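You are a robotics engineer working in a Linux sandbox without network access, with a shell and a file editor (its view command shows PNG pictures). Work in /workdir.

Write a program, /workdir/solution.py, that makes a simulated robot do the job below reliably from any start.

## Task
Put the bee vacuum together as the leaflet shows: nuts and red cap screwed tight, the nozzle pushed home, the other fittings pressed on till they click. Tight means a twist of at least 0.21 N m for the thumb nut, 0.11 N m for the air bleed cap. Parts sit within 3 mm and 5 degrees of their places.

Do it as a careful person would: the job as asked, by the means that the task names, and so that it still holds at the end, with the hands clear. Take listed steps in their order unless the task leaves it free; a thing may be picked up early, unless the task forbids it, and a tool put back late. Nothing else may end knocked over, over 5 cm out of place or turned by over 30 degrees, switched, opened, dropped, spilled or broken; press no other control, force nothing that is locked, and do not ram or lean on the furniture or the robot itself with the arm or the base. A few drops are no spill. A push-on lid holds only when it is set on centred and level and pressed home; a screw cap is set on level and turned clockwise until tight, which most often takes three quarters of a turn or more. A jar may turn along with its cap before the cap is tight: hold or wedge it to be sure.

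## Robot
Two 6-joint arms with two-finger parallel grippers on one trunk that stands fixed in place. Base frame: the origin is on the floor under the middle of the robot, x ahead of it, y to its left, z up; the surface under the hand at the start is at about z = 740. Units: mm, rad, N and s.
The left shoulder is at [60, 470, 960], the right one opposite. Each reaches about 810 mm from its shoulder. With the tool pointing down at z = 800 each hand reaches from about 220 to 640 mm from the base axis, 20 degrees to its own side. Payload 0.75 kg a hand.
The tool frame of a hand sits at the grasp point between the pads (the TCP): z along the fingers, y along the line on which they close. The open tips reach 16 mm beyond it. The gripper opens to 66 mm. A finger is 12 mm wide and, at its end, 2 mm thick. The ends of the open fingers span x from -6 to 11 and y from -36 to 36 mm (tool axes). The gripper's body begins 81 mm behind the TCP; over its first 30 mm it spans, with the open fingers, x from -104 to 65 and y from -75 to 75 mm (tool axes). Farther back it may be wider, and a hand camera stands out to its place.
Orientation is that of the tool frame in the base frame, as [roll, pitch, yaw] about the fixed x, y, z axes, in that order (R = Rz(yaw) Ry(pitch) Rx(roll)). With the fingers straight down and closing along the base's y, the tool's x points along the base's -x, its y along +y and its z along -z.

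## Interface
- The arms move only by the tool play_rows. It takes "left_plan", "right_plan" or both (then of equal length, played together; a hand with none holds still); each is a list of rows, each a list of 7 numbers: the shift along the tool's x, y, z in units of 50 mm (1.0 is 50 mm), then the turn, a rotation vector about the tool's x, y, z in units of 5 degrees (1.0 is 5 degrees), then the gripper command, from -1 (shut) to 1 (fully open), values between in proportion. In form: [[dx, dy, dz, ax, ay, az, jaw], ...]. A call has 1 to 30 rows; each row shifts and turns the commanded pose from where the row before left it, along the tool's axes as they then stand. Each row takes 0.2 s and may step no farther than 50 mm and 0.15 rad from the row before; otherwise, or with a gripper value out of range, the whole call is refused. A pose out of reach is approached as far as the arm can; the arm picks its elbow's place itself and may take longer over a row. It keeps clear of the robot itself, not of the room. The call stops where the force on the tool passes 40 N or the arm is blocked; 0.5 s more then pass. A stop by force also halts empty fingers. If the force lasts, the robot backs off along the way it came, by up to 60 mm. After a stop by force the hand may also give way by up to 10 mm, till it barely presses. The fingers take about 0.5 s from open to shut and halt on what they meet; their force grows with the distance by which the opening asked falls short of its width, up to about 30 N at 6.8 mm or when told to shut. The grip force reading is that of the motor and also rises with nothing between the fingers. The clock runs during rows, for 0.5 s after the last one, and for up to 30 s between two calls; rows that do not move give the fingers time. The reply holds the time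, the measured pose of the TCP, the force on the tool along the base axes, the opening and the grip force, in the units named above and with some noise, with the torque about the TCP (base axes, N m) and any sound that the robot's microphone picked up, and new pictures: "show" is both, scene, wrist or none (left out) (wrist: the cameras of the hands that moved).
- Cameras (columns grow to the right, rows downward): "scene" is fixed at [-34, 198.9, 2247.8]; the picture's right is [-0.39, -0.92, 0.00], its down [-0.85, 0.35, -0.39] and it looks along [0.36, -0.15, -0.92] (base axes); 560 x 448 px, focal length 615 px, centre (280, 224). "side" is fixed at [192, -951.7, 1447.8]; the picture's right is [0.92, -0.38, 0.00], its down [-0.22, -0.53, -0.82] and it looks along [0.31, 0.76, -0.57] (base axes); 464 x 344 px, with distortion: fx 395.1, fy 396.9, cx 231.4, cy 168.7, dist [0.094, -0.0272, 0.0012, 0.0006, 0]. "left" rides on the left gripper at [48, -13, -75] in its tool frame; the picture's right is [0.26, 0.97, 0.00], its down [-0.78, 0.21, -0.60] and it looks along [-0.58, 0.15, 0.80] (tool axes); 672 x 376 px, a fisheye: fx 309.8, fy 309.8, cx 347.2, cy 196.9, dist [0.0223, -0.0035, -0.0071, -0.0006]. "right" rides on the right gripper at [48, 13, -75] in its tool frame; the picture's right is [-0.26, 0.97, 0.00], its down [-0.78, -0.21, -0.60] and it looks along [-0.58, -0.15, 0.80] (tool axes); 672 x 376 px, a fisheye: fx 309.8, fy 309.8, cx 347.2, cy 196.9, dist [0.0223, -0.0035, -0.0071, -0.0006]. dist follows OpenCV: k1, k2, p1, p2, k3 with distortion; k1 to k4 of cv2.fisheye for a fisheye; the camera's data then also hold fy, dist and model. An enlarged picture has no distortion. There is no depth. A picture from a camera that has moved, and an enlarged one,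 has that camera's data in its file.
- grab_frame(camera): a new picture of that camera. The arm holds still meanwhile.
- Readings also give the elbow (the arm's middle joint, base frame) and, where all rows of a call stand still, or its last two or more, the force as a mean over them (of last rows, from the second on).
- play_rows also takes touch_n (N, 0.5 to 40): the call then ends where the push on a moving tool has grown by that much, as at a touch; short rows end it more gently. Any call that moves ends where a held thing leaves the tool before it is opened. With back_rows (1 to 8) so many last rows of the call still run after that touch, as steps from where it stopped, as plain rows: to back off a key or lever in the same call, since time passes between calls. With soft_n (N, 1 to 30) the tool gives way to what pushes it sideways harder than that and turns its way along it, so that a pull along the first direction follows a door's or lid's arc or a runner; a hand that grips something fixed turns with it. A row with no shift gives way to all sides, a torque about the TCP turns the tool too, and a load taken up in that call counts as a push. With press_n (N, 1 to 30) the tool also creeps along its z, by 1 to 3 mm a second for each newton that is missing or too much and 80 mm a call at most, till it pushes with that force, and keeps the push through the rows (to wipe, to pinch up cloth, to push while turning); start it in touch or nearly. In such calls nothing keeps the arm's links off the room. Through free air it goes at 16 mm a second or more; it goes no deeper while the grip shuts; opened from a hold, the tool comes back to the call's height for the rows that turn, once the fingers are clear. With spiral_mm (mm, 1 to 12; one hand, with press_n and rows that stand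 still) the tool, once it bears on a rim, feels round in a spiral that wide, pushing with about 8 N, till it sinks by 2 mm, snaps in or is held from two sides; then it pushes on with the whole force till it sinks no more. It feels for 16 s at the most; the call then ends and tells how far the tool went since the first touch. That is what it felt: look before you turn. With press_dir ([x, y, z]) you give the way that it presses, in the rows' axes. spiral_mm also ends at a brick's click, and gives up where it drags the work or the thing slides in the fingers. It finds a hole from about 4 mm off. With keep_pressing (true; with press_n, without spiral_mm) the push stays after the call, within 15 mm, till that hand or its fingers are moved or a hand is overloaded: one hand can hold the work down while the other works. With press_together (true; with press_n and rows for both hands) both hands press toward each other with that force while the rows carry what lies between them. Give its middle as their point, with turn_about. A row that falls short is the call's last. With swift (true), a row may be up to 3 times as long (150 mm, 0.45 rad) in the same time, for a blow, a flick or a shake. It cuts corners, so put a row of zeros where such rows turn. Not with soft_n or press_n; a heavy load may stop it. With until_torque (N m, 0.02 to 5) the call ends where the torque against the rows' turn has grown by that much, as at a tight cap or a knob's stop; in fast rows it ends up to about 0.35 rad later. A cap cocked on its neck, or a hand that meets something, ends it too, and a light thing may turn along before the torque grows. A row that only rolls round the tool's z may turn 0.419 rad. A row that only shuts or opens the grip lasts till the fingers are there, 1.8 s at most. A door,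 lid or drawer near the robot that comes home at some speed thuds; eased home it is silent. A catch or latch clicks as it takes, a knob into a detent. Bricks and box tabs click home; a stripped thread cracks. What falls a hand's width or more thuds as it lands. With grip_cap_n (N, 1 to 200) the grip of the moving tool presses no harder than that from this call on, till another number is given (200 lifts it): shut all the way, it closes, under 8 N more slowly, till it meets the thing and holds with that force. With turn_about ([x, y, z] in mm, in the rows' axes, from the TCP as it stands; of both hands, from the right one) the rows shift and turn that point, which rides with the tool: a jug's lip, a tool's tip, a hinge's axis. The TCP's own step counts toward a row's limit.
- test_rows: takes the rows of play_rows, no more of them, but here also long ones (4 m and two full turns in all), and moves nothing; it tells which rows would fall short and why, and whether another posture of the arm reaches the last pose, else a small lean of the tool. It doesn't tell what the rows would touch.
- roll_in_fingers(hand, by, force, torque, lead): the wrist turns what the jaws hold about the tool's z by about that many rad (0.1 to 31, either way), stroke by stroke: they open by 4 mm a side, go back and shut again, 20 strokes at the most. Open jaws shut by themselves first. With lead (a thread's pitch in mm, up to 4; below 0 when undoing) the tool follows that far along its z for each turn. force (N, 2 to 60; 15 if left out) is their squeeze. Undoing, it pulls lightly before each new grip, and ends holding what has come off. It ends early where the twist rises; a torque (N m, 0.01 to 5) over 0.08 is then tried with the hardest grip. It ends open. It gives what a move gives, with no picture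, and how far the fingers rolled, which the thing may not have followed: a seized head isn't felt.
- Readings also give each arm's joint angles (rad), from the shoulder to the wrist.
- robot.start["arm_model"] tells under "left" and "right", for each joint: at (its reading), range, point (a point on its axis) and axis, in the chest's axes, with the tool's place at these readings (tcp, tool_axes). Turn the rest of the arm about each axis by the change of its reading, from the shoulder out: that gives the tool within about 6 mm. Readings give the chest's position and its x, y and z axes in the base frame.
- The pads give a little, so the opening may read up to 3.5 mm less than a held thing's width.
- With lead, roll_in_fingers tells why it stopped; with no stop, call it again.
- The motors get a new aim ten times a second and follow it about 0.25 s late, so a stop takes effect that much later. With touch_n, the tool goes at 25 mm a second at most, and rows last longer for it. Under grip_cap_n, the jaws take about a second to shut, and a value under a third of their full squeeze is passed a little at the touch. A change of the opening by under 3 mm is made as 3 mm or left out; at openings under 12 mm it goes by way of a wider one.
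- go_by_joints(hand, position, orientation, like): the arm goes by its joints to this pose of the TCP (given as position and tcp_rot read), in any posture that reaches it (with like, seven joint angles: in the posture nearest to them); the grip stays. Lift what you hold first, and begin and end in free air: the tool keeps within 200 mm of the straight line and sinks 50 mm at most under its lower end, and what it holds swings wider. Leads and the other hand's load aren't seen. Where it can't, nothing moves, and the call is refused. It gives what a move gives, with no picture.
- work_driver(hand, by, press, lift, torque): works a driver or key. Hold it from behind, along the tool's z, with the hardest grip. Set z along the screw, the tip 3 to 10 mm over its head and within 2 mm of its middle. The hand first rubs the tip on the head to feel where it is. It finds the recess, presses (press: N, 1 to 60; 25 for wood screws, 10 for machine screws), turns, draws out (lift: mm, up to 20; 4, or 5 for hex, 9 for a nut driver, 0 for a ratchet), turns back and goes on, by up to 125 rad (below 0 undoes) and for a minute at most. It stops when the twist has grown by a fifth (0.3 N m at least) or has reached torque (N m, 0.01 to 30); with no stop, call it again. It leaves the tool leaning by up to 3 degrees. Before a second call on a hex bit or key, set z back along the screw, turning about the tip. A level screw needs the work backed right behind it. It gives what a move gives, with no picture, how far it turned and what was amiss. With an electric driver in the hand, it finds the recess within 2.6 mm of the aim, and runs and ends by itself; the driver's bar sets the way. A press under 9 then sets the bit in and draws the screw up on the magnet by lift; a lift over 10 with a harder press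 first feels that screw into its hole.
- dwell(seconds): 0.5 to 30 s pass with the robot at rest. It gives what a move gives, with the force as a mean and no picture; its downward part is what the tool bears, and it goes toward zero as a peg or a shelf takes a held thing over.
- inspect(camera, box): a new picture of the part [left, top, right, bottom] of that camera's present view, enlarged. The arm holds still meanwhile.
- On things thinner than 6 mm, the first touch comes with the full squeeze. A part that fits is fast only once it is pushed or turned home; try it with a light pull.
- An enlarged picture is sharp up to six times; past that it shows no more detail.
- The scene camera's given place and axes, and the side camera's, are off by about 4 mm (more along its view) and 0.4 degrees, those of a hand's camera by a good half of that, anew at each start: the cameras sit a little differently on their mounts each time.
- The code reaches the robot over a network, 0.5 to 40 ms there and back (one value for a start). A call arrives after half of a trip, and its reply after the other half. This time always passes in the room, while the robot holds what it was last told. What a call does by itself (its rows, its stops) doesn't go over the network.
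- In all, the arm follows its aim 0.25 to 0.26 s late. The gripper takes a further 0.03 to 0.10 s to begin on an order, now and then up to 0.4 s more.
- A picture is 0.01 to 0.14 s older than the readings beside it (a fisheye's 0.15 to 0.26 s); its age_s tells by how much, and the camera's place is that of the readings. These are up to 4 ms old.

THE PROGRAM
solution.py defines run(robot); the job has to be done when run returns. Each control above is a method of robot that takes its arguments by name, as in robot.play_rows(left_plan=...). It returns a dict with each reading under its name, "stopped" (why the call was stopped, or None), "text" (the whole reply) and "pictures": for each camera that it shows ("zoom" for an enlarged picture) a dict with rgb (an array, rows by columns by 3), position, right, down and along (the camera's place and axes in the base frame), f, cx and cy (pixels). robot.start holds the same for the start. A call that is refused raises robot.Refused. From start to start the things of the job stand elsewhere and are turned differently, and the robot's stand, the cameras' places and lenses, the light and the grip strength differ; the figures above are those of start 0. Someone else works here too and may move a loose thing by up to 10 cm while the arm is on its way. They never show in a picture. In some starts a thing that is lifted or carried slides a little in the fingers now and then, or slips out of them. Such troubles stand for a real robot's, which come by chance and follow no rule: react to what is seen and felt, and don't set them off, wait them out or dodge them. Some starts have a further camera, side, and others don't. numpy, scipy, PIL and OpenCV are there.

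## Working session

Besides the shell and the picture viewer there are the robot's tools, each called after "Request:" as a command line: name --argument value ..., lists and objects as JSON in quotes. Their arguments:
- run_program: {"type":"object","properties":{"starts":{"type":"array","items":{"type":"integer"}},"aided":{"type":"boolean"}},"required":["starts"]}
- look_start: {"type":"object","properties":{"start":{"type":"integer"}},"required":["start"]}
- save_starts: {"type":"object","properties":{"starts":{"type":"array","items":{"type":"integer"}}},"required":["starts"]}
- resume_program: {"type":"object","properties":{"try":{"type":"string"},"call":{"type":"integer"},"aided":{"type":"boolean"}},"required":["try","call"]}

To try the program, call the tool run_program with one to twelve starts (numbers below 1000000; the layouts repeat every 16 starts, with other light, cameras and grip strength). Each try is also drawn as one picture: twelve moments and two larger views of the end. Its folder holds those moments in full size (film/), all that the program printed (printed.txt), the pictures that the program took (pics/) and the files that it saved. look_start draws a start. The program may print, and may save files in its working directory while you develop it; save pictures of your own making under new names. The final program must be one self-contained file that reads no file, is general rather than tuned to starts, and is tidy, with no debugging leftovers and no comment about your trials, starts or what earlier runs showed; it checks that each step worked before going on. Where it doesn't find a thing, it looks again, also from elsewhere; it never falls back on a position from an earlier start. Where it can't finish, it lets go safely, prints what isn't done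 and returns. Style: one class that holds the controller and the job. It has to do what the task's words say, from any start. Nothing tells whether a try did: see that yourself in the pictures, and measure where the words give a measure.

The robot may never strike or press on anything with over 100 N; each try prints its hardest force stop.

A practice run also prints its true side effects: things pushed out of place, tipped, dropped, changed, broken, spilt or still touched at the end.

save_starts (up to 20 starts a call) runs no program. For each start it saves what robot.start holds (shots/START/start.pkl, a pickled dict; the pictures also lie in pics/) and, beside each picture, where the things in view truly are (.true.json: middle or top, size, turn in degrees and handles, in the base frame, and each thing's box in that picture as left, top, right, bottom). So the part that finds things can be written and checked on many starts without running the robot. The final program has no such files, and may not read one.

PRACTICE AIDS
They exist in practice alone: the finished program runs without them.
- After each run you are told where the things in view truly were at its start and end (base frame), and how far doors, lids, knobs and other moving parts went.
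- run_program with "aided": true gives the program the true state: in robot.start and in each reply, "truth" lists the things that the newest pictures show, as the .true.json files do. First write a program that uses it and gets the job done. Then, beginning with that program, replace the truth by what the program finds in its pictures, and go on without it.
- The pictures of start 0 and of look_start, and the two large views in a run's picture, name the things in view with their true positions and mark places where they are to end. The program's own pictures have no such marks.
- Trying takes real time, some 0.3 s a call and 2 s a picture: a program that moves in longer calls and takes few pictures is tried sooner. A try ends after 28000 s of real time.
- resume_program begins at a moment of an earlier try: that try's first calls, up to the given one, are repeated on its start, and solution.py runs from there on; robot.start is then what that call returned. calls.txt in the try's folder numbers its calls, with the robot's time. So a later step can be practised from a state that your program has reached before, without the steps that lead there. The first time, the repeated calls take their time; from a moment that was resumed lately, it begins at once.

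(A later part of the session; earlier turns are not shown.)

```bash
cd /workdir; wc -l src/*.py dev.py plantest.py; cat src/a_geometry.py src/d_space.py
```

```text
   150 src/a_geometry.py
   176 src/b_models.py
   183 src/c_vision.py
   107 src/d_space.py
    85 src/e_parts.py
   156 src/e_survey.py
   395 src/f_control.py
   307 src/g_handling.py
    84 src/h_screwing.py
   274 src/i_job.py
   131 dev.py
    40 plantest.py
  2088 total
"""Assembles the bee vacuum with two arms. Lengths are in mm, angles in rad, poses are 4 x 4 matrices."""
import re
from contextlib import suppress
from functools import partial
from types import SimpleNamespace as Record

import cv2
import numpy as np
from scipy.optimize import least_squares
from scipy.spatial.transform import Rotation

DEG = np.pi / 180
TABLE = 740.0
HANDS = ('left', 'right')
SIDE = {'left': 1, 'right': -1}
OTHER = {'left': 'right', 'right': 'left'}


# ---------------------------------------------------------------- geometry

def pose(rotation=None, position=(0, 0, 0)):
    result = np.eye(4)
    if rotation is not None:
        result[:3, :3] = rotation
    result[:3, 3] = position
    return result


def inv(T):
    return pose(T[:3, :3].T, -T[:3, :3].T @ T[:3, 3])


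def rot(x=0.0, y=0.0, z=0.0):
    return cv2.Rodrigues(np.array([x, y, z], float))[0]


def rotvec(rotation):
    return Rotation.from_matrix(rotation).as_rotvec()


def at(x=0.0, y=0.0, z=0.0, yaw=0.0):
    return pose(rot(z=yaw), (x, y, z))


def step(vector):
    """The pose given by a shift and a rotation vector."""
    return pose(rot(*vector[3:]), vector[:3])


def gap(A, B):
    """Shift and rotation vector that lead from pose A to pose B, in A's axes."""
    return np.r_[A[:3, :3].T @ (B[:3, 3] - A[:3, 3]), rotvec(A[:3, :3].T @ B[:3, :3])]


def apply(T, points):
    return np.asarray(points, float) @ T[:3, :3].T + T[:3, 3]


def norm(vector):
    return float(np.linalg.norm(vector))


def wrap(angle):
    return (angle + np.pi) % (2 * np.pi) - np.pi


def yaw_of(T):
    return np.arctan2(T[1, 0] - T[0, 1], T[0, 0] + T[1, 1])


def lean_of(T):
    return np.arccos(np.clip(T[2, 2], -1, 1))


def raised(T, height):
    return at(z=height) @ T


def upright(T, z=None):
    return at(T[0, 3], T[1, 3], T[2, 3] if z is None else z, yaw_of(T))


def down(heading=0.0, tilt=0.0):
    """Tool axes with the fingers down, the camera looking along heading, the tips leaning that way by tilt."""
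    return rot(z=heading) @ rot(y=np.pi - tilt)


# ---------------------------------------------------------------- the arms

UPPER_ARM = np.array([59.5, 0, 300.0])
FOREARM = 300.0
WRIST_TO_TCP = 199.8
EASY_REACH = 590.0  # from the shoulder to the wrist
JOINT_LOW = np.array([-3.05, -1.81, 0.33, -1.9, 0.2, -3.05])
JOINT_HIGH = np.array([3.05, 1.22, 3.1, 1.9, 2.19, 3.05])


def shoulder(hand):
    return np.array([60.0, 470.0 * SIDE[hand], 960.0])


def chain(hand, q):
    """Tool pose at the joint angles q, with each joint's axis and a point on it."""
    waist = rot(z=q[0])
    elbow = shoulder(hand) + waist @ rot(y=q[1]) @ UPPER_ARM
    forearm = waist @ rot(y=q[1] + q[2])
    wrist = elbow + FOREARM * forearm[:, 2]
    rolled = forearm @ rot(z=q[3])
    tool = rolled @ rot(y=q[4]) @ rot(z=q[5])
    axes = np.array([waist[:, 2], waist[:, 1], waist[:, 1], forearm[:, 2], rolled[:, 1], tool[:, 2]])
    points = np.array([shoulder(hand), shoulder(hand), elbow, wrist, wrist, wrist])
    return pose(tool, wrist + WRIST_TO_TCP * tool[:, 2]), axes, points


def forward(hand, q):
    return chain(hand, q)[0]


def levers(hand, q, behind=0.0):
    """Shift of a point of the tool's axis per rad of each joint."""
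    T, axes, points = chain(hand, q)
    return np.cross(axes, T[:3, 3] - behind * T[:3, 2] - points)


def joints(hand, T):
    """Joint angles for a tool pose, elbow up; a pose out of reach gives a straight arm."""
    wrist = T[:3, 3] - WRIST_TO_TCP * T[:3, 2] - shoulder(hand)
    upper, offset = norm(UPPER_ARM), np.arctan2(UPPER_ARM[0], UPPER_ARM[2])
    bend = np.arccos(np.clip((wrist @ wrist - upper ** 2 - FOREARM ** 2) / (2 * upper * FOREARM), -1, 1))
    waist = np.arctan2(wrist[1], wrist[0])
    lift = (np.arctan2(np.hypot(*wrist[:2]), wrist[2]) - offset
            - np.arctan2(FOREARM * np.sin(bend), upper + FOREARM * np.cos(bend)))
    R = (rot(z=waist) @ rot(y=lift + bend + offset)).T @ T[:3, :3]
    return np.array([waist, lift, bend + offset, np.arctan2(R[1, 2], R[0, 2]), np.arccos(np.clip(R[2, 2], -1, 1)),
                     np.arctan2(R[2, 1], -R[2, 0])])


def room_in_joints(q):
    return float(np.min(np.minimum(q - JOINT_LOW, JOINT_HIGH - q)))


def play(hand, q):
    """Middle and half width of the band by which each joint stays behind its aim."""
    load = levers(hand, q, 110)[1, 2] / 400
    middle = np.array([0, 0.93 * load, -0.42, 0, 0, 0])
    half = np.array([0.1, 0.65 * abs(load) + 0.01, 0.3, 0.1, 0.12, 0.18])
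    return middle * DEG, half * DEG


GIVE = np.array([0.83, 0.16, 0.2, 0.6, 0.9, 3.0]) * DEG / 1000  # rad per N mm


# ---------------------------------------------------------------- room for the hand

HAND_BODY = np.array(
    [(x, y, z) for x in (-35, 0, 35) for y in (-75, -38, 0, 38, 75) for z in (-81, -111)]
    + [(x, y, z) for x, z in ((-60, -105), (-100, -100), (-110, -140)) for y in (-25, 25)]
    + [(x, y, z) for x in (42, 65) for y in (-24, 0, 24) for z in (-68, -90)]
    + [(40 * np.cos(a), 40 * np.sin(a), z) for a in np.arange(6) * 60 * DEG for z in (-160, -215)], float)


def distance_to(shape, points):
    """Distance of each point from the shape's bodies, negative inside."""
    result = np.full(len(points), 1e3)
    for outer, inner, z0, z1, frame in shape.tubes:
        x, y, z = apply(frame, points).T
        r = np.hypot(x, y)
        aside = np.maximum(r - outer, inner - r if inner else -1e3)
        along = np.maximum(z0 - z, z - z1)
        result = np.minimum(result, np.where((aside > 0) & (along > 0), np.hypot(aside, along), np.maximum(aside, along)))
    for normals, limits in shape.solids:
        result = np.minimum(result, (points @ normals.T - limits).max(1))
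    return result


def clearance(points, obstacles):
    """Distance of each point from the nearest of the obstacles, as far as it is under about 40 mm."""
    result = np.full(len(points), 40.0)
    for shape, T in obstacles:
        local = apply(inv(T), points)
        near = np.all((local > shape.low - 40) & (local < shape.high + 40), axis=1)
        if near.any():
            result[near] = np.minimum(result[near], distance_to(shape, local[near]))
    return result


def disc_of(shape, T):
    """Middle and radius of a disc on the table that covers the shape."""
    (x, y), radius = cv2.minEnclosingCircle(apply(T, shape.points)[:, :2].astype(np.float32))
    return x, y, radius


def hull_of(points):
    return cv2.convexHull(np.float32(points)[:, :2].copy())


def outside(hull, points):
    """How far outside a polygon on the table each of the points lies."""
    return np.array([-cv2.pointPolygonTest(hull, (float(p[0]), float(p[1])), True) for p in points])


def hand_room(hand, T, opening, obstacles):
    """How much room the hand has at this pose, in mm; under 0 it touches something or is out of reach."""
    q = joints(hand, T)
    if room_in_joints(q) < 0.02:
        return -100.0
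    fingers = apply(T, [p for back in (0, 8, 18, 30, 45, 65) for p in finger_corners(opening, back)])
    body = apply(T, HAND_BODY)
    room = clearance(np.r_[fingers, body], obstacles)
    return min(3 * room[:len(fingers)].min(), room[len(fingers):].min(), body[:, 2].min() - TABLE,
               10 + 200 * room_in_joints(q))


def free_of(shape, grasp, opening):
    """How far the tool has to go back from a grasp until its tips are clear of the shape."""
    tips = [(x, y, 16) for x in (-2, 9) for y in np.linspace(-opening / 2, opening / 2, 15)]
    return 8 + max((back for back in range(0, 60, 2) if distance_to(shape, apply(grasp @ at(z=-back), tips)).min() < 2), default=10)


def strain(hand, T):
    """How far the wrist is twisted from its easy posture."""
    q = joints(hand, T)
    return abs(q[3]) + 0.5 * abs(q[5]) + 3 * max(0.0, 0.6 - q[4]) + 5 * max(0.0, 0.75 - q[2])


def between(A, B, share):
    return A @ step(share * gap(A, B))


def eased(length, pace):
    """Shares of a way of this length, row by row, with a gentle start and end."""
    count = max(1, int(np.ceil(1.4 * length / pace + min(2.0, length / 5))))
    t = np.arange(1, count + 1) / count
    return t - 0.4 * np.sin(2 * np.pi * t) / (2 * np.pi) if count > 2 else t


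def in_rows(hand, q, aims):
    """These joint angles, with as many put between them as the limits of a row ask for."""
    result = []
    for aim in aims:
        way = gap(forward(hand, q), forward(hand, aim))
        count = int(max(norm(way[:3]) / 45, norm(way[3:]) / 0.135, abs(aim - q).max() / 0.17)) + 1
        result += [q + (aim - q) * k / count for k in range(1, count + 1)]
        q = aim
    return result


def climb(hand, T, height):
    """Joint angles that lead from pose T up to a height, drawing the hand in where the arm would be stretched."""
    path, rise = [joints(hand, T)], height - T[2, 3]
    for share in eased(abs(rise), 35) if abs(rise) > 1 else []:
        P = raised(T, share * rise)
        wrist = P[:3, 3] - WRIST_TO_TCP * P[:3, 2] - shoulder(hand)
        reach = max(EASY_REACH, norm(T[:3, 3] - WRIST_TO_TCP * T[:3, 2] - shoulder(hand)) - 0.1 * abs(share * rise))
        excess = max(0.0, 1 - np.sqrt(max(reach ** 2 - wrist[2] ** 2, 1e4)) / norm(wrist[:2]))
        path.append(joints(hand, at(*(-excess * wrist[:2])) @ P))
    return [np.clip(q, JOINT_LOW, JOINT_HIGH) for q in path]
```

```bash
cd /workdir; cat src/e_parts.py src/f_control.py
```

```text
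# ---------------------------------------------------------------- what is known of each part

STROKE = 5.5  # of the wrist when it turns a nut
WRIST_FRICTION = 0.07  # N m
GENTLE = 7.0  # N, the most that a part is pushed with before it has entered its seat
TRIES = 5  # of each step
LEAST_MERIT = 4.5
SURE_SHARE = 0.72
GOOD_SHARE = 0.5  # of a model's edges must be found in a picture
PINCH = at(3, 0, 10)  # the point between the pads at which things are taken
ANY_TILT = (0, 12, 24, 34, 44, 56, 68)
FEELING_ROUND = ((0, 0), (0, 0), (1.3, 0), (-1.3, 0), (0, 1.3), (0, -1.3), (2.6, 0), (-2.6, 0), (0, 2.6), (0, -2.6))


def part(pinch, width, seat, entry, force, tilts=(0, 12, 24), round=True, wall=0.0, wide=False, lift=0.0, hover=0.0,
         thumb=None, tight=0.0):
    """pinch, width: the height at which it is taken, and its width there; wall: its radius, if it is taken by the wall;
    seat: its place on the can; entry: how far before that it first meets the rest; lift: from how far it has to come;
    hover: how far above the seat the fingers run out of room; force: what presses it home; tilts: of the hand that fits it;
    wide: it hides the can from the hand that holds it; tight: the twist asked for, if it is screwed on;
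    thumb: where, and how far open, the fingertips can press it till it clicks, if it does."""
    return Record(pinch=pinch, width=width, seat=seat, entry=entry, force=force, tilts=tilts, round=round, wall=wall,
                  wide=wide, lift=lift or entry + 22, hover=hover, thumb=thumb, tight=tight)


SITE = at(372, 126, TABLE, -60 * DEG)  # where the left hand reaches all threads from above, and the right one the inlet
PLATE_TOP = at(z=129)
NOZZLE_SEAT = ELBOW_TUBE @ at(z=50, yaw=np.pi / 2)
STEEP = (0, 12, 24, 34)
PARTS = {
    'can': part(108, 22, ORIGIN, 0, 0, round=False),
    'board': part(0, 0, ORIGIN, 0, 0, round=False),
    'leaflet': part(0, 0, ORIGIN, 0, 0, round=False),
    'tin': part(0, 0, ORIGIN, 0, 0),
    'cage': part(93, 2, at(z=6), 14, 4, wall=49, wide=True, lift=140),
    'cage top': part(17, 30, at(z=100), 6, 26, thumb=((0, 0, 9), 44)),
    'ring': part(9, 8, at(z=115), 6, 3, wall=79.5, wide=True, hover=7),
    'plate': part(16, 28, at(z=123), 14, 8, STEEP, round=False, wide=True),
    'nut': part(11, 27.4, PLATE_TOP, 9, 3, (0,), tight=0.21),
    'cap': part(11, 28.6, PLATE_TOP @ BLEED_NECK, 12, 3, (0,), tight=0.11),
    'filter': part(16.5, 39, PLATE_TOP @ MOTOR_SEAT, 9, 12),
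    'motor': part(50, 54, PLATE_TOP @ MOTOR_SEAT, 20, 30, STEEP, thumb=((0, 0, 75), 14)),
    'battery': part(38, 30, PLATE_TOP @ BATTERY_BAY, 13, 28, STEEP, round=False, thumb=((0, 0, 49), 14)),
    'muffler': part(14, 45, PLATE_TOP @ MOTOR_SEAT @ at(z=65), 12, 28, STEEP, thumb=((0, 0, 26), 14)),
    'elbow': part(33, 28, PLATE_TOP, 20, 28, (32, 40, 48, 56), round=False, thumb=((0, -5, 62), 14)),
    'nozzle': part(33, 34, PLATE_TOP @ NOZZLE_SEAT, 25, 2, (0, 10, 20, 30)),
}
FIXTURES = ('board', 'leaflet', 'tin')
LUG_GRASPS = [lug @ pose(down(heading * DEG, tilt * DEG), (3, 0, 110)) @ inv(PINCH)
              for lug in LUGS for heading, tilt in ((0, 0), (180, 0), (180, 25), (180, 50))]
TUBE_GRASPS = [pose(rot(y=roll * DEG) @ down(side * np.pi / 2, side * pitch * DEG), (0, -25, 55)) @ inv(PINCH)
               for roll in (0, -25, 25, -65, 65) for pitch in (15, 0, -15, -30, -45, -60) for side in (1, -1)]


def grasps(hand, kind, tilts):
    """Tool poses, in a part's axes, that take it with the fingers leaning by one of the tilts, each with its tilt."""
    spec, result = PARTS[kind], []
    for tilt in tilts:
        lean = tilt * DEG
        if kind == 'elbow':  # by its upright leg, with the hand over the tube, it can be pressed on in one go
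            poses = [pose(down(-np.pi / 2, -lean), (0, -1, spec.pinch))]
        elif kind == 'nozzle':
            poses = [pose(CRADLE[:3, :3].T @ down(0, lean), (0, 0, spec.pinch))]
        else:
            height = spec.pinch - 6 + 6 * np.cos(lean) + 5.5 * np.sin(lean)
            headings = [0] if spec.round else (0, 90) if kind == 'battery' else range(0, 360, 15)
            poses = [pose(down(heading * DEG, lean), (0, -SIDE[hand] * spec.wall, height)) for heading in headings]
        result += [(T @ inv(at(0.5, 0, 10) if spec.tight and not tilt else PINCH), tilt) for T in poses]
    return result


def alike(kind, T):
    """The poses in which a part looks and fits as at pose T."""
    turns = range(0, 360, 15) if PARTS[kind].round and kind != 'nozzle' else (0, 180) if kind == 'battery' else (0,)
    return [T @ at(yaw=turn * DEG) for turn in turns]


def width_for(kind, grasp):
    return 46 if kind == 'battery' and abs(grasp[1, 1]) > 0.7 else PARTS[kind].width


def opening_for(kind, grasp):
    return min(66, width_for(kind, grasp) + (12 if kind in ('elbow', 'nozzle') else 22))


class BeeVacuumJob:
    """The controller of both arms and the steps of the leaflet."""

    def __init__(self, robot):
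        self.robot = robot
        self.reading = robot.start
        self.parts = [Record(kind=kind, T=None, seat=ORIGIN, built=kind == 'can', fast=False, lost=True, sought=False)
                      for kind in (*COLOURS, 'nut', 'nut', 'board')]
        self.table = None
        self.clicks = 0
        self.popped = False
        self.scene_shift = np.zeros(3)
        self.arms = {}
        for hand in HANDS:
            mount = inv(self.read(hand)) @ camera_pose(robot.start['pictures'][hand])
            self.arms[hand] = Record(offset=np.zeros(6), bias=np.zeros(6), lag=np.zeros(6), aim=self.read(hand),
                                     goal=joints(hand, self.read(hand)), opening=66.0, held=None, grasp=None,
                                     source=None, given_mount=mount, mount=mount)

    @property
    def things(self):
        """The parts and fixtures that have been found."""
        return [thing for thing in self.parts if thing.T is not None]

    def thing(self, kind):
        return next(thing for thing in self.parts if thing.kind == kind)

    # ------------------------------------------------------------ moving

    def call(self, control, **arguments):
        """Calls one of the robot's controls and notes what was heard meanwhile."""
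        reply = getattr(self.robot, control)(**arguments)
        for sound in re.findall(r'\b(snap|click|pop)\b', reply['text']):
            self.clicks, self.popped = self.clicks + (sound != 'pop'), sound == 'pop'
        return reply

    def read(self, hand):
        rotation = Rotation.from_euler('xyz', self.reading[hand + '_tcp_rot']).as_matrix()
        return pose(rotation, self.reading[hand + '_position'])

    def angles(self, hand):
        return joints(hand, self.read(hand)) + self.arms[hand].offset

    def tool(self, hand):
        return forward(hand, self.angles(hand))

    def force(self, hand):
        return np.array(self.reading.get(hand + '_mean force', self.reading[hand + '_ft_force']), float)

    def width(self, hand):
        return self.reading[hand + '_width']

    def forget_aim(self, hand):
        """After a stop or a built-in skill the robot aims at the pose that it has."""
        arm = self.arms[hand]
        arm.aim, arm.goal = self.read(hand), joints(hand, self.read(hand))
        arm.lag, arm.bias = np.array([0, 1.0, 1.0, 0, 0, 0]), np.zeros(6)

    def anchor(self, hand):
        """Makes the robot aim at the pose that the arm has, when it is not known what it aims at."""
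        reading = self.reading
        aim = self.read(hand)
        self.reading = self.call('go_by_joints', hand=hand, position=list(reading[hand + '_position']),
                                 orientation=list(reading[hand + '_tcp_rot']), like=list(reading[hand + '_joint angles']))
        self.forget_aim(hand)
        self.arms[hand].aim = aim

    def follow(self, hand, path, push=None):
        """Runs through true joint angles, a row each, aiming ahead by the joints' sag and play and by what a push takes."""
        arm, aims = self.arms[hand], []
        for q in path:
            goal = np.clip(q - arm.offset, JOINT_LOW, JOINT_HIGH)
            middle, half = play(hand, goal)
            extra = np.zeros(6) if push is None else GIVE * (levers(hand, q) @ push)
            arm.lag = np.clip(arm.lag + (6 * (goal - arm.goal) + 2 * extra) / half, -1, 1)
            arm.goal = goal
            aims.append(np.clip(goal + middle + half * arm.lag + arm.bias + extra, JOINT_LOW, JOINT_HIGH))
        while aims:
            aims = in_rows(hand, joints(hand, arm.aim), aims)
            rows = []
            for q in aims[:30]:
                way, arm.aim = gap(arm.aim, forward(hand, q)), forward(hand, q)
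                rows.append([*(way[:3] / 50), *(way[3:] / (5 * DEG)), arm.opening / 33 - 1])
            self.play_rows(hand, rows)
            if self.reading['stopped']:
                raise RuntimeError(f"the {hand} arm was stopped: {self.reading['stopped']}")
            short = re.search(r'out of reach.*?row (\d+)', self.reading['text'])
            aims = aims[int(short[1]) if short else 30:]
            if short:
                goal = arm.goal
                self.anchor(hand)
                arm.goal = goal

    def play_rows(self, hand, rows, **options):
        arm = self.arms[hand]
        self.reading = self.call('play_rows', **{hand + '_plan': np.array(rows, float).tolist()}, **options)
        if arm.held:
            arm.held.T = self.tool(hand) @ inv(arm.grasp)
        if self.reading['stopped']:
            self.forget_aim(hand)

    def goal(self, hand):
        return forward(hand, self.arms[hand].goal + self.arms[hand].offset)

    def straight(self, hand, A, B, pace):
        way = gap(A, B)
        return [joints(hand, between(A, B, share)) for share in eased(max(norm(way[:3]), 250 * norm(way[3:])), pace)]

    def glide(self, hand, T, pace=25):
        """Moves the tool along a straight line, by pace mm a row."""
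        path = self.straight(hand, self.goal(hand), T, pace)
        self.follow(hand, path + path[-1:] * 3)

    def settle(self, hand, T, within=0.6, along=1.2, point=(3, 0, 10), axes=np.eye(3)):
        """Corrects the aim in free air until a point of the tool is where pose T has it; returns what is left.

        The limits hold across and along the last of the axes. The wrist joints stick and slip,
        so the last millimetres are left to the waist, the elbow and the shoulder."""
        arm = self.arms[hand]
        for attempt in range(11):
            q, tool = self.angles(hand), self.tool(hand)
            miss, askew = (apply(T, point) - apply(tool, point)) @ axes, norm(gap(tool, T)[3:])
            slack = 1 + 0.08 * attempt
            if attempt == 10 or (norm(miss[:2]) < within * slack and abs(miss[2]) < along * slack and askew < 1.2 * DEG):
                break
            change = joints(hand, T) - q
            if norm(miss) < 4 and askew < 0.9 * DEG:
                used = [0, 1, 2] if abs(miss[2]) > 0.8 * along else [0, 2]
                weights = np.array([1, 1, 0.15])
                change = np.zeros(6)
                change[used] = np.linalg.lstsq((levers(hand, q)[used] @ axes * weights).T, miss * weights, rcond=None)[0]
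                change[abs(change) < 0.04 * DEG] = 0
            self.follow(hand, [arm.goal + arm.offset + change])
        wanted = joints(hand, T) - arm.offset
        arm.bias, arm.goal = np.clip(arm.bias + arm.goal - wanted, -2.5 * DEG, 2.5 * DEG), wanted
        return norm(miss[:2])

    def press(self, hand, T, force, direction=(0, 0, -1), entry=100.0, keep=False):
        """Goes along a line towards pose T and on until it pushes with this force, or a click is heard.

        It stays gentle until it is nearer to T than entry. Returns how far it is short of T."""
        direction, push, aside = np.array(direction, float), 0.0, np.zeros(3)
        rest, clicks = -self.force(hand) @ direction, self.clicks
        depth = (apply(self.tool(hand), PINCH[:3, 3]) - apply(T, PINCH[:3, 3])) @ direction
        for _ in range(40):
            lead = 2.0 if push else max(2.0, -0.3 * depth)
            try:
                self.follow(hand, [joints(hand, pose(None, aside + direction * (depth + lead)) @ T)] * 2, direction * push)
            except RuntimeError:
                if 'force' not in self.reading['stopped']:
                    raise
                return (apply(T, PINCH[:3, 3]) - apply(self.tool(hand), PINCH[:3, 3])) @ direction
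            miss = apply(T, PINCH[:3, 3]) - apply(self.tool(hand), PINCH[:3, 3])
            before, depth = depth, -miss @ direction
            felt = -self.force(hand) @ direction - rest
            self.trace(hand, T, depth, push, felt)
            limit = force if -depth < entry - 2.5 else min(force, GENTLE)
            if depth > 7 or self.clicks > clicks or (depth - before < 0.7 and (felt > limit or push > 1.5 * limit)):
                break
            if depth - before < 0.7:
                push += np.clip(0.8 * (limit - felt), 2, 8)
            elif not push:
                aside += 0.6 * (miss + depth * direction)
        if not keep:
            self.follow(hand, [joints(hand, pose(None, aside + direction * depth) @ T)] * 2)
        return -depth

    def haul(self, hand, path):
        """Drags a load along a path, pulling harder where the arm stays behind, and slackens at the end."""
        ahead = np.zeros(6)
        pieces = [path[first:first + 6] for first in range(0, len(path), 6)] + [path[-1:]] * 4
        for piece in pieces:
            self.follow(hand, [q + ahead for q in piece + piece[-1:]])
            behind = piece[-1] - self.angles(hand)
            ahead = np.clip(ahead + 0.8 * behind * (1, 0.5, 1, 0.5, 0.5, 1), -7 * DEG, 7 * DEG)
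            way = gap(self.tool(hand), forward(hand, path[-1]))
            if norm(way[:3]) < 4 and norm(way[3:]) < 2 * DEG:
                break
        self.follow(hand, [self.angles(hand)] * 3)

    def roll(self, hand, angle, pace=0.4, **options):
        """Turns the wrist's last joint alone, by pace rad a row. Tells whether it was stopped."""
        arm, count = self.arms[hand], int(abs(angle) / pace) + 1
        rows = [[0.0] * 5 + [turn / (5 * DEG), arm.opening / 33 - 1] for turn in [angle / count] * count + [0.0] * 2]
        arm.aim, arm.goal = arm.aim @ at(yaw=angle), arm.goal + (0, 0, 0, 0, 0, angle)
        self.play_rows(hand, rows, **options)
        return bool(self.reading['stopped'])

    def trace(self, *details):
        pass

    def grip(self, hand, opening, **options):
        """Opens or shuts the fingers; the arm keeps its aim."""
        self.arms[hand].opening = opening
        self.play_rows(hand, [[0.0] * 6 + [opening / 33 - 1]] * 3, **options)

    def obstacles(self, *without):
        held = [arm.held for arm in self.arms.values()]
        return [(SHAPES[thing.kind], thing.T) for thing in self.things
                if not any(thing is other for other in (*held, *without))]

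    def path_room(self, hand, path):
        arm, obstacles = self.arms[hand], self.obstacles()
        points = np.r_[HAND_BODY, [p for back in (0, 25, 50) for p in finger_corners(arm.opening, back)]]
        if arm.held:
            points = np.r_[points, apply(inv(arm.grasp), SHAPES[arm.held.kind].points[::3])]
        swept = np.vstack([apply(forward(hand, np.clip(q, JOINT_LOW, JOINT_HIGH)), points) for q in path])
        return min(clearance(swept, obstacles).min(), swept[:, 2].min() - TABLE + 5)

    def travel(self, hand, T):
        """Goes up as far as is needed, across by the joints, and down to T."""
        start, routes = self.goal(hand), []
        for height in np.arange(min(max(start[2, 3], T[2, 3]), 1150), 1160, 20):
            up, down_ = climb(hand, start, height), climb(hand, T, height)[::-1]
            a, b = up[-1], down_[0]
            length = max(1.2 * norm(forward(hand, b)[:3, 3] - forward(hand, a)[:3, 3]), 300 * abs(b - a).max())
            across = [a + share * (b - a) for share in np.linspace(0, 1, 3 + int(length / 20))]
            route = up + [a + share * (b - a) for share in eased(length, 42)] + down_
            routes.append((min(self.path_room(hand, up[3:] + across + down_[:-3]), 22), -height, route))
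            if routes[-1][0] == 22:
                break
        path = max(routes, key=lambda route: route[:2])[2]
        self.follow(hand, path + path[-1:] * 3)

    def park(self, hand):
        """Takes the arm out of the other one's way and out of the scene camera's view of the table."""
        T = pose(down(1.2 * SIDE[hand]), (170, 740 * SIDE[hand], 1080))
        if norm(self.tool(hand)[:3, 3] - T[:3, 3]) > 40:
            self.travel(hand, T)

    def take_turn(self, hand):
        """Moves the other arm aside unless it is there already."""
        other = OTHER[hand]
        if self.tool(other)[1, 3] * SIDE[other] < 400:
            self.travel(other, pose(down(), (330, 480 * SIDE[other], 1020)))

    # ------------------------------------------------------------ looking

    def hand_picture(self, hand, box):
        picture = self.call('inspect', camera=hand, box=[int(v) for v in box])['pictures']['zoom']
        arm = self.arms[hand]
        read = joints(hand, camera_pose(picture) @ inv(arm.given_mount))
        view = make_view(picture, forward(hand, read + arm.offset) @ arm.mount)
        view.read, view.tool = read, forward(hand, read + arm.offset)
        view.fingers = (finger_model(self.width(hand)), view.tool)
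        return view

    def look(self, hand, points, margin=10):
        """An enlarged picture from the hand of the region that holds these points."""
        lens = self.robot.start['pictures'][hand]
        local = apply(inv(self.tool(hand) @ self.arms[hand].mount), points)
        aside = np.hypot(local[:, 0], local[:, 1]) + 1e-9
        uv = lens['f'] * np.minimum(np.arctan2(aside, local[:, 2]), 0.85)[:, None] * local[:, :2] / aside[:, None]
        uv += (lens['cx'], lens['cy'])
        pad = lens['f'] * margin / np.linalg.norm(local, axis=1).mean()
        middle, half = (uv.max(0) + uv.min(0)) / 2, np.maximum((uv.max(0) - uv.min(0)) / 2 + pad, 50)
        size = np.array(lens['rgb'].shape[1::-1])
        low, high = np.clip(middle - half, (110, 0), size - (170, 60)), np.clip(middle + half, (170, 60), size - (90, 0))
        return self.hand_picture(hand, [*low, *high])

    def blockers(self, view, thing):
        """What may stand between the hand's camera and a thing."""
        return [(SHAPES[other.kind], other.T) for other in self.things
                if other is not thing and norm(other.T[:3, 3] - thing.T[:3, 3]) < 260] + [view.fingers]

    def find_in(self, view, thing, within, yaw=0.0, doubt=(20, 20, 3, 0.01, 0.01, 0.2), heights=(-4, 0, 4)):
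        """Finds a thing within so many mm of where it is thought to be."""
        shape, blockers, T = SHAPES[thing.kind], self.blockers(view, thing), thing.T
        scale = norm(view.camera[:3, 3] - apply(T, (shape.low + shape.high) / 2)) / view.f
        pitch, turn = max(4 * scale, within / 14), 1.5 / norm(shape.high[:2])
        for reach, pitch, lifts, yaws in ((within, pitch, heights, span(yaw, pitch * turn)),
                                          (pitch + 1, pitch / 2.5, span(3, 1.5), span(min(yaw, pitch * turn), pitch * turn / 2))):
            T, _ = search(view, shape, T, around(T, reach, pitch, lifts, yaws), blockers, pitch / scale)
        return best_fit(view, shape, T, doubt, blockers)

    def points_of(self, thing):
        return apply(thing.T, SHAPES[thing.kind].points)

    def look_at(self, hand, thing, within=12, yaw=None, lean=0.008):
        """Looks at a thing that stands still and notes its pose, and as thing.seen how it appeared. Tells whether it was seen."""
        lying = lean_of(thing.T) > 0.2
        yaw = (0.0 if PARTS[thing.kind].round and not lying else within / 100) if yaw is None else yaw
        lean = 0.1 if thing.kind == 'elbow' and not thing.built else lean
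        doubt = (within / 2, within / 2, min(3, within / 2), lean, lean, max(yaw / 2, 0.01))
        thing.seen = thing.T
        view = self.look(hand, self.points_of(thing), within + 4)
        found = self.find_in(view, thing, within, yaw, doubt)
        if found.share < SURE_SHARE:
            wider = self.find_in(view, thing, within + 22, yaw and yaw + 0.25, np.add(doubt, (8, 8, 1, 0, 0, yaw and 0.1)))
            found = wider if wider.share > found.share + 0.05 else found
        if found.share < GOOD_SHARE or found.count < 25:
            return False
        self.move_thing(thing, found.T if lean > 0.05 else pose(self.turned_to(thing.T, found.T)[:3, :3], found.T[:3, 3]))
        thing.seen = found.T
        return True

    def turned_to(self, T, like):
        """Pose T, turned about the vertical so that it comes nearest to the pose like."""
        return pose(rot(z=yaw_of(pose(like[:3, :3] @ T[:3, :3].T))) @ T[:3, :3], T[:3, 3])

    def move_thing(self, thing, T):
        """Notes a new pose; what is built into the can goes along with it."""
        thing.T = T
        if thing.built and thing.kind in ('can', 'plate'):
            for other in self.things:
                if other.built:
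                    other.T = T @ inv(thing.seat) @ other.seat

    def build_in(self, thing, seat):
        thing.built, thing.seat, thing.T = True, seat, self.thing('can').T @ seat

    # ------------------------------------------------------------ calibration

    def find_mount(self, hand):
        """Learns from the open fingertips where the hand's camera truly sits."""
        arm = self.arms[hand]
        view = self.hand_picture(hand, [187, 36, 507, 356])
        shape, moves = view.fingers[0], span(9, 1)
        T, _ = search(view, shape, view.tool, view.tool @ shifts(moves, moves, moves))
        found = fit(view, shape, T, (5, 5, 5, 0.004, 0.004, 0.004), prior=view.tool)
        if found.share < GOOD_SHARE:
            return False
        arm.mount = inv(found.T) @ view.camera
        return True

    def viewpoint(self, hand, thing, turn, tilt, distance):
        """A pose from which the hand sees the whole thing, as near to the wished one as the arm can take."""
        target = apply(thing.T, (0, 0, SHAPES[thing.kind].high[2] * 0.7))
        azimuth = np.arctan2(*(target - shoulder(hand))[1::-1])
        for attempt in range(8):
            R = down(azimuth + turn * 0.85 ** attempt, tilt + 0.1 * attempt)
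            T = pose(R, target - R @ (48 - 0.35 * distance, 0, 0.94 * distance - 75))
            if T[2, 3] > TABLE + 90 and hand_room(hand, T, 66, self.obstacles()) > 35:
                return T
            distance += 12
        return None

    def calibrate(self):
        """Finds each joint's reading error from pictures of the large parts, taken in various postures."""
        marks = [self.thing(kind) for kind in ('can', 'plate', 'ring')]
        first, sightings = [mark.T for mark in marks], []
        for hand in HANDS:
            self.take_turn(hand)
            near = min(marks[1:], key=lambda mark: norm(mark.T[:3, 3] - shoulder(hand)))
            mounted, seen = False, 0
            for mark, turn, tilt in ((near, 0, 0), (near, 1.2, 0.15), (near, -1.2, 0.15), (marks[0], 0, 0.3),
                                     (marks[0], 0.7, 0.5), (marks[0], -0.7, 0.5), (near, 0.3, 0.6)):
                T = self.viewpoint(hand, mark, turn, tilt, 250)
                if T is None:
                    continue
                self.travel(hand, T)
                mounted = mounted or self.find_mount(hand)
                within = (60, 35, 25)[min(seen, 2)]
                view = self.look(hand, self.points_of(mark), within)
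                found = self.find_in(view, mark, within, 0 if mark.kind == 'ring' else 0.1,
                                     (30, 30, 30, 0.15, 0.15, 0.15), span(within / 2, 12))
                found = fit(view, SHAPES[mark.kind], found.T, (30, 30, 30, 0.15, 0.15, 0.15), [view.fingers])
                if mounted and found.share > GOOD_SHARE:
                    seen += 1
                    sightings.append(Record(hand=hand, read=view.read, seen=inv(view.camera) @ found.T,
                                            mark=[m.kind for m in marks].index(mark.kind), information=found.information))
                    self.solve_offsets(marks, first, sightings)
            if seen < 3:
                raise RuntimeError(f"the {hand} hand's camera could not be calibrated")
        self.scene_shift = np.mean([mark.T[:3, 3] - T[:3, 3] for mark, T in zip(marks, first)], axis=0)
        for thing in self.things:
            if not any(thing is mark for mark in marks):
                thing.T = pose(None, self.scene_shift) @ thing.T
        self.table += self.scene_shift[:2]

    def solve_offsets(self, marks, first, sightings):
        usual = np.tile([2, 0.4, 0.6, 4, 1.5, 3], 2) * DEG
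        floor = np.diag(np.array([0.4, 0.4, 0.6, 0.003, 0.003, 0.003]) ** 2)
        weights = [np.linalg.cholesky(np.linalg.inv(np.linalg.inv(s.information + 1e-3 * np.eye(6)) + floor)).T
                   for s in sightings]

        def misfit(x):
            result = [x[:12] / usual, x[12:] / np.tile([10, 10, 0.05], len(marks))]
            for s, weight in zip(sightings, weights):
                offset = x[:12].reshape(2, 6)[HANDS.index(s.hand)]
                dx, dy, yaw = x[12:].reshape(-1, 3)[s.mark]
                seen = forward(s.hand, s.read + offset) @ self.arms[s.hand].mount @ s.seen
                place = at(dx, dy) @ first[s.mark] @ at(yaw=yaw)
                result.append(weight @ gap(seen, self.turned_to(place, seen) if marks[s.mark].kind == 'ring' else place))
            return np.concatenate(result)

        x = least_squares(misfit, np.zeros(12 + 3 * len(marks)), x_scale='jac').x
        solution = least_squares(misfit, x, loss='cauchy', f_scale=2.5, x_scale='jac')
        for hand, offset in zip(HANDS, solution.x[:12].reshape(2, 6)):
            self.arms[hand].offset = offset
        for mark, T, (dx, dy, yaw) in zip(marks, first, solution.x[12:].reshape(-1, 3)):
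            mark.T = at(dx, dy) @ T @ at(yaw=yaw)
        return solution.fun
```

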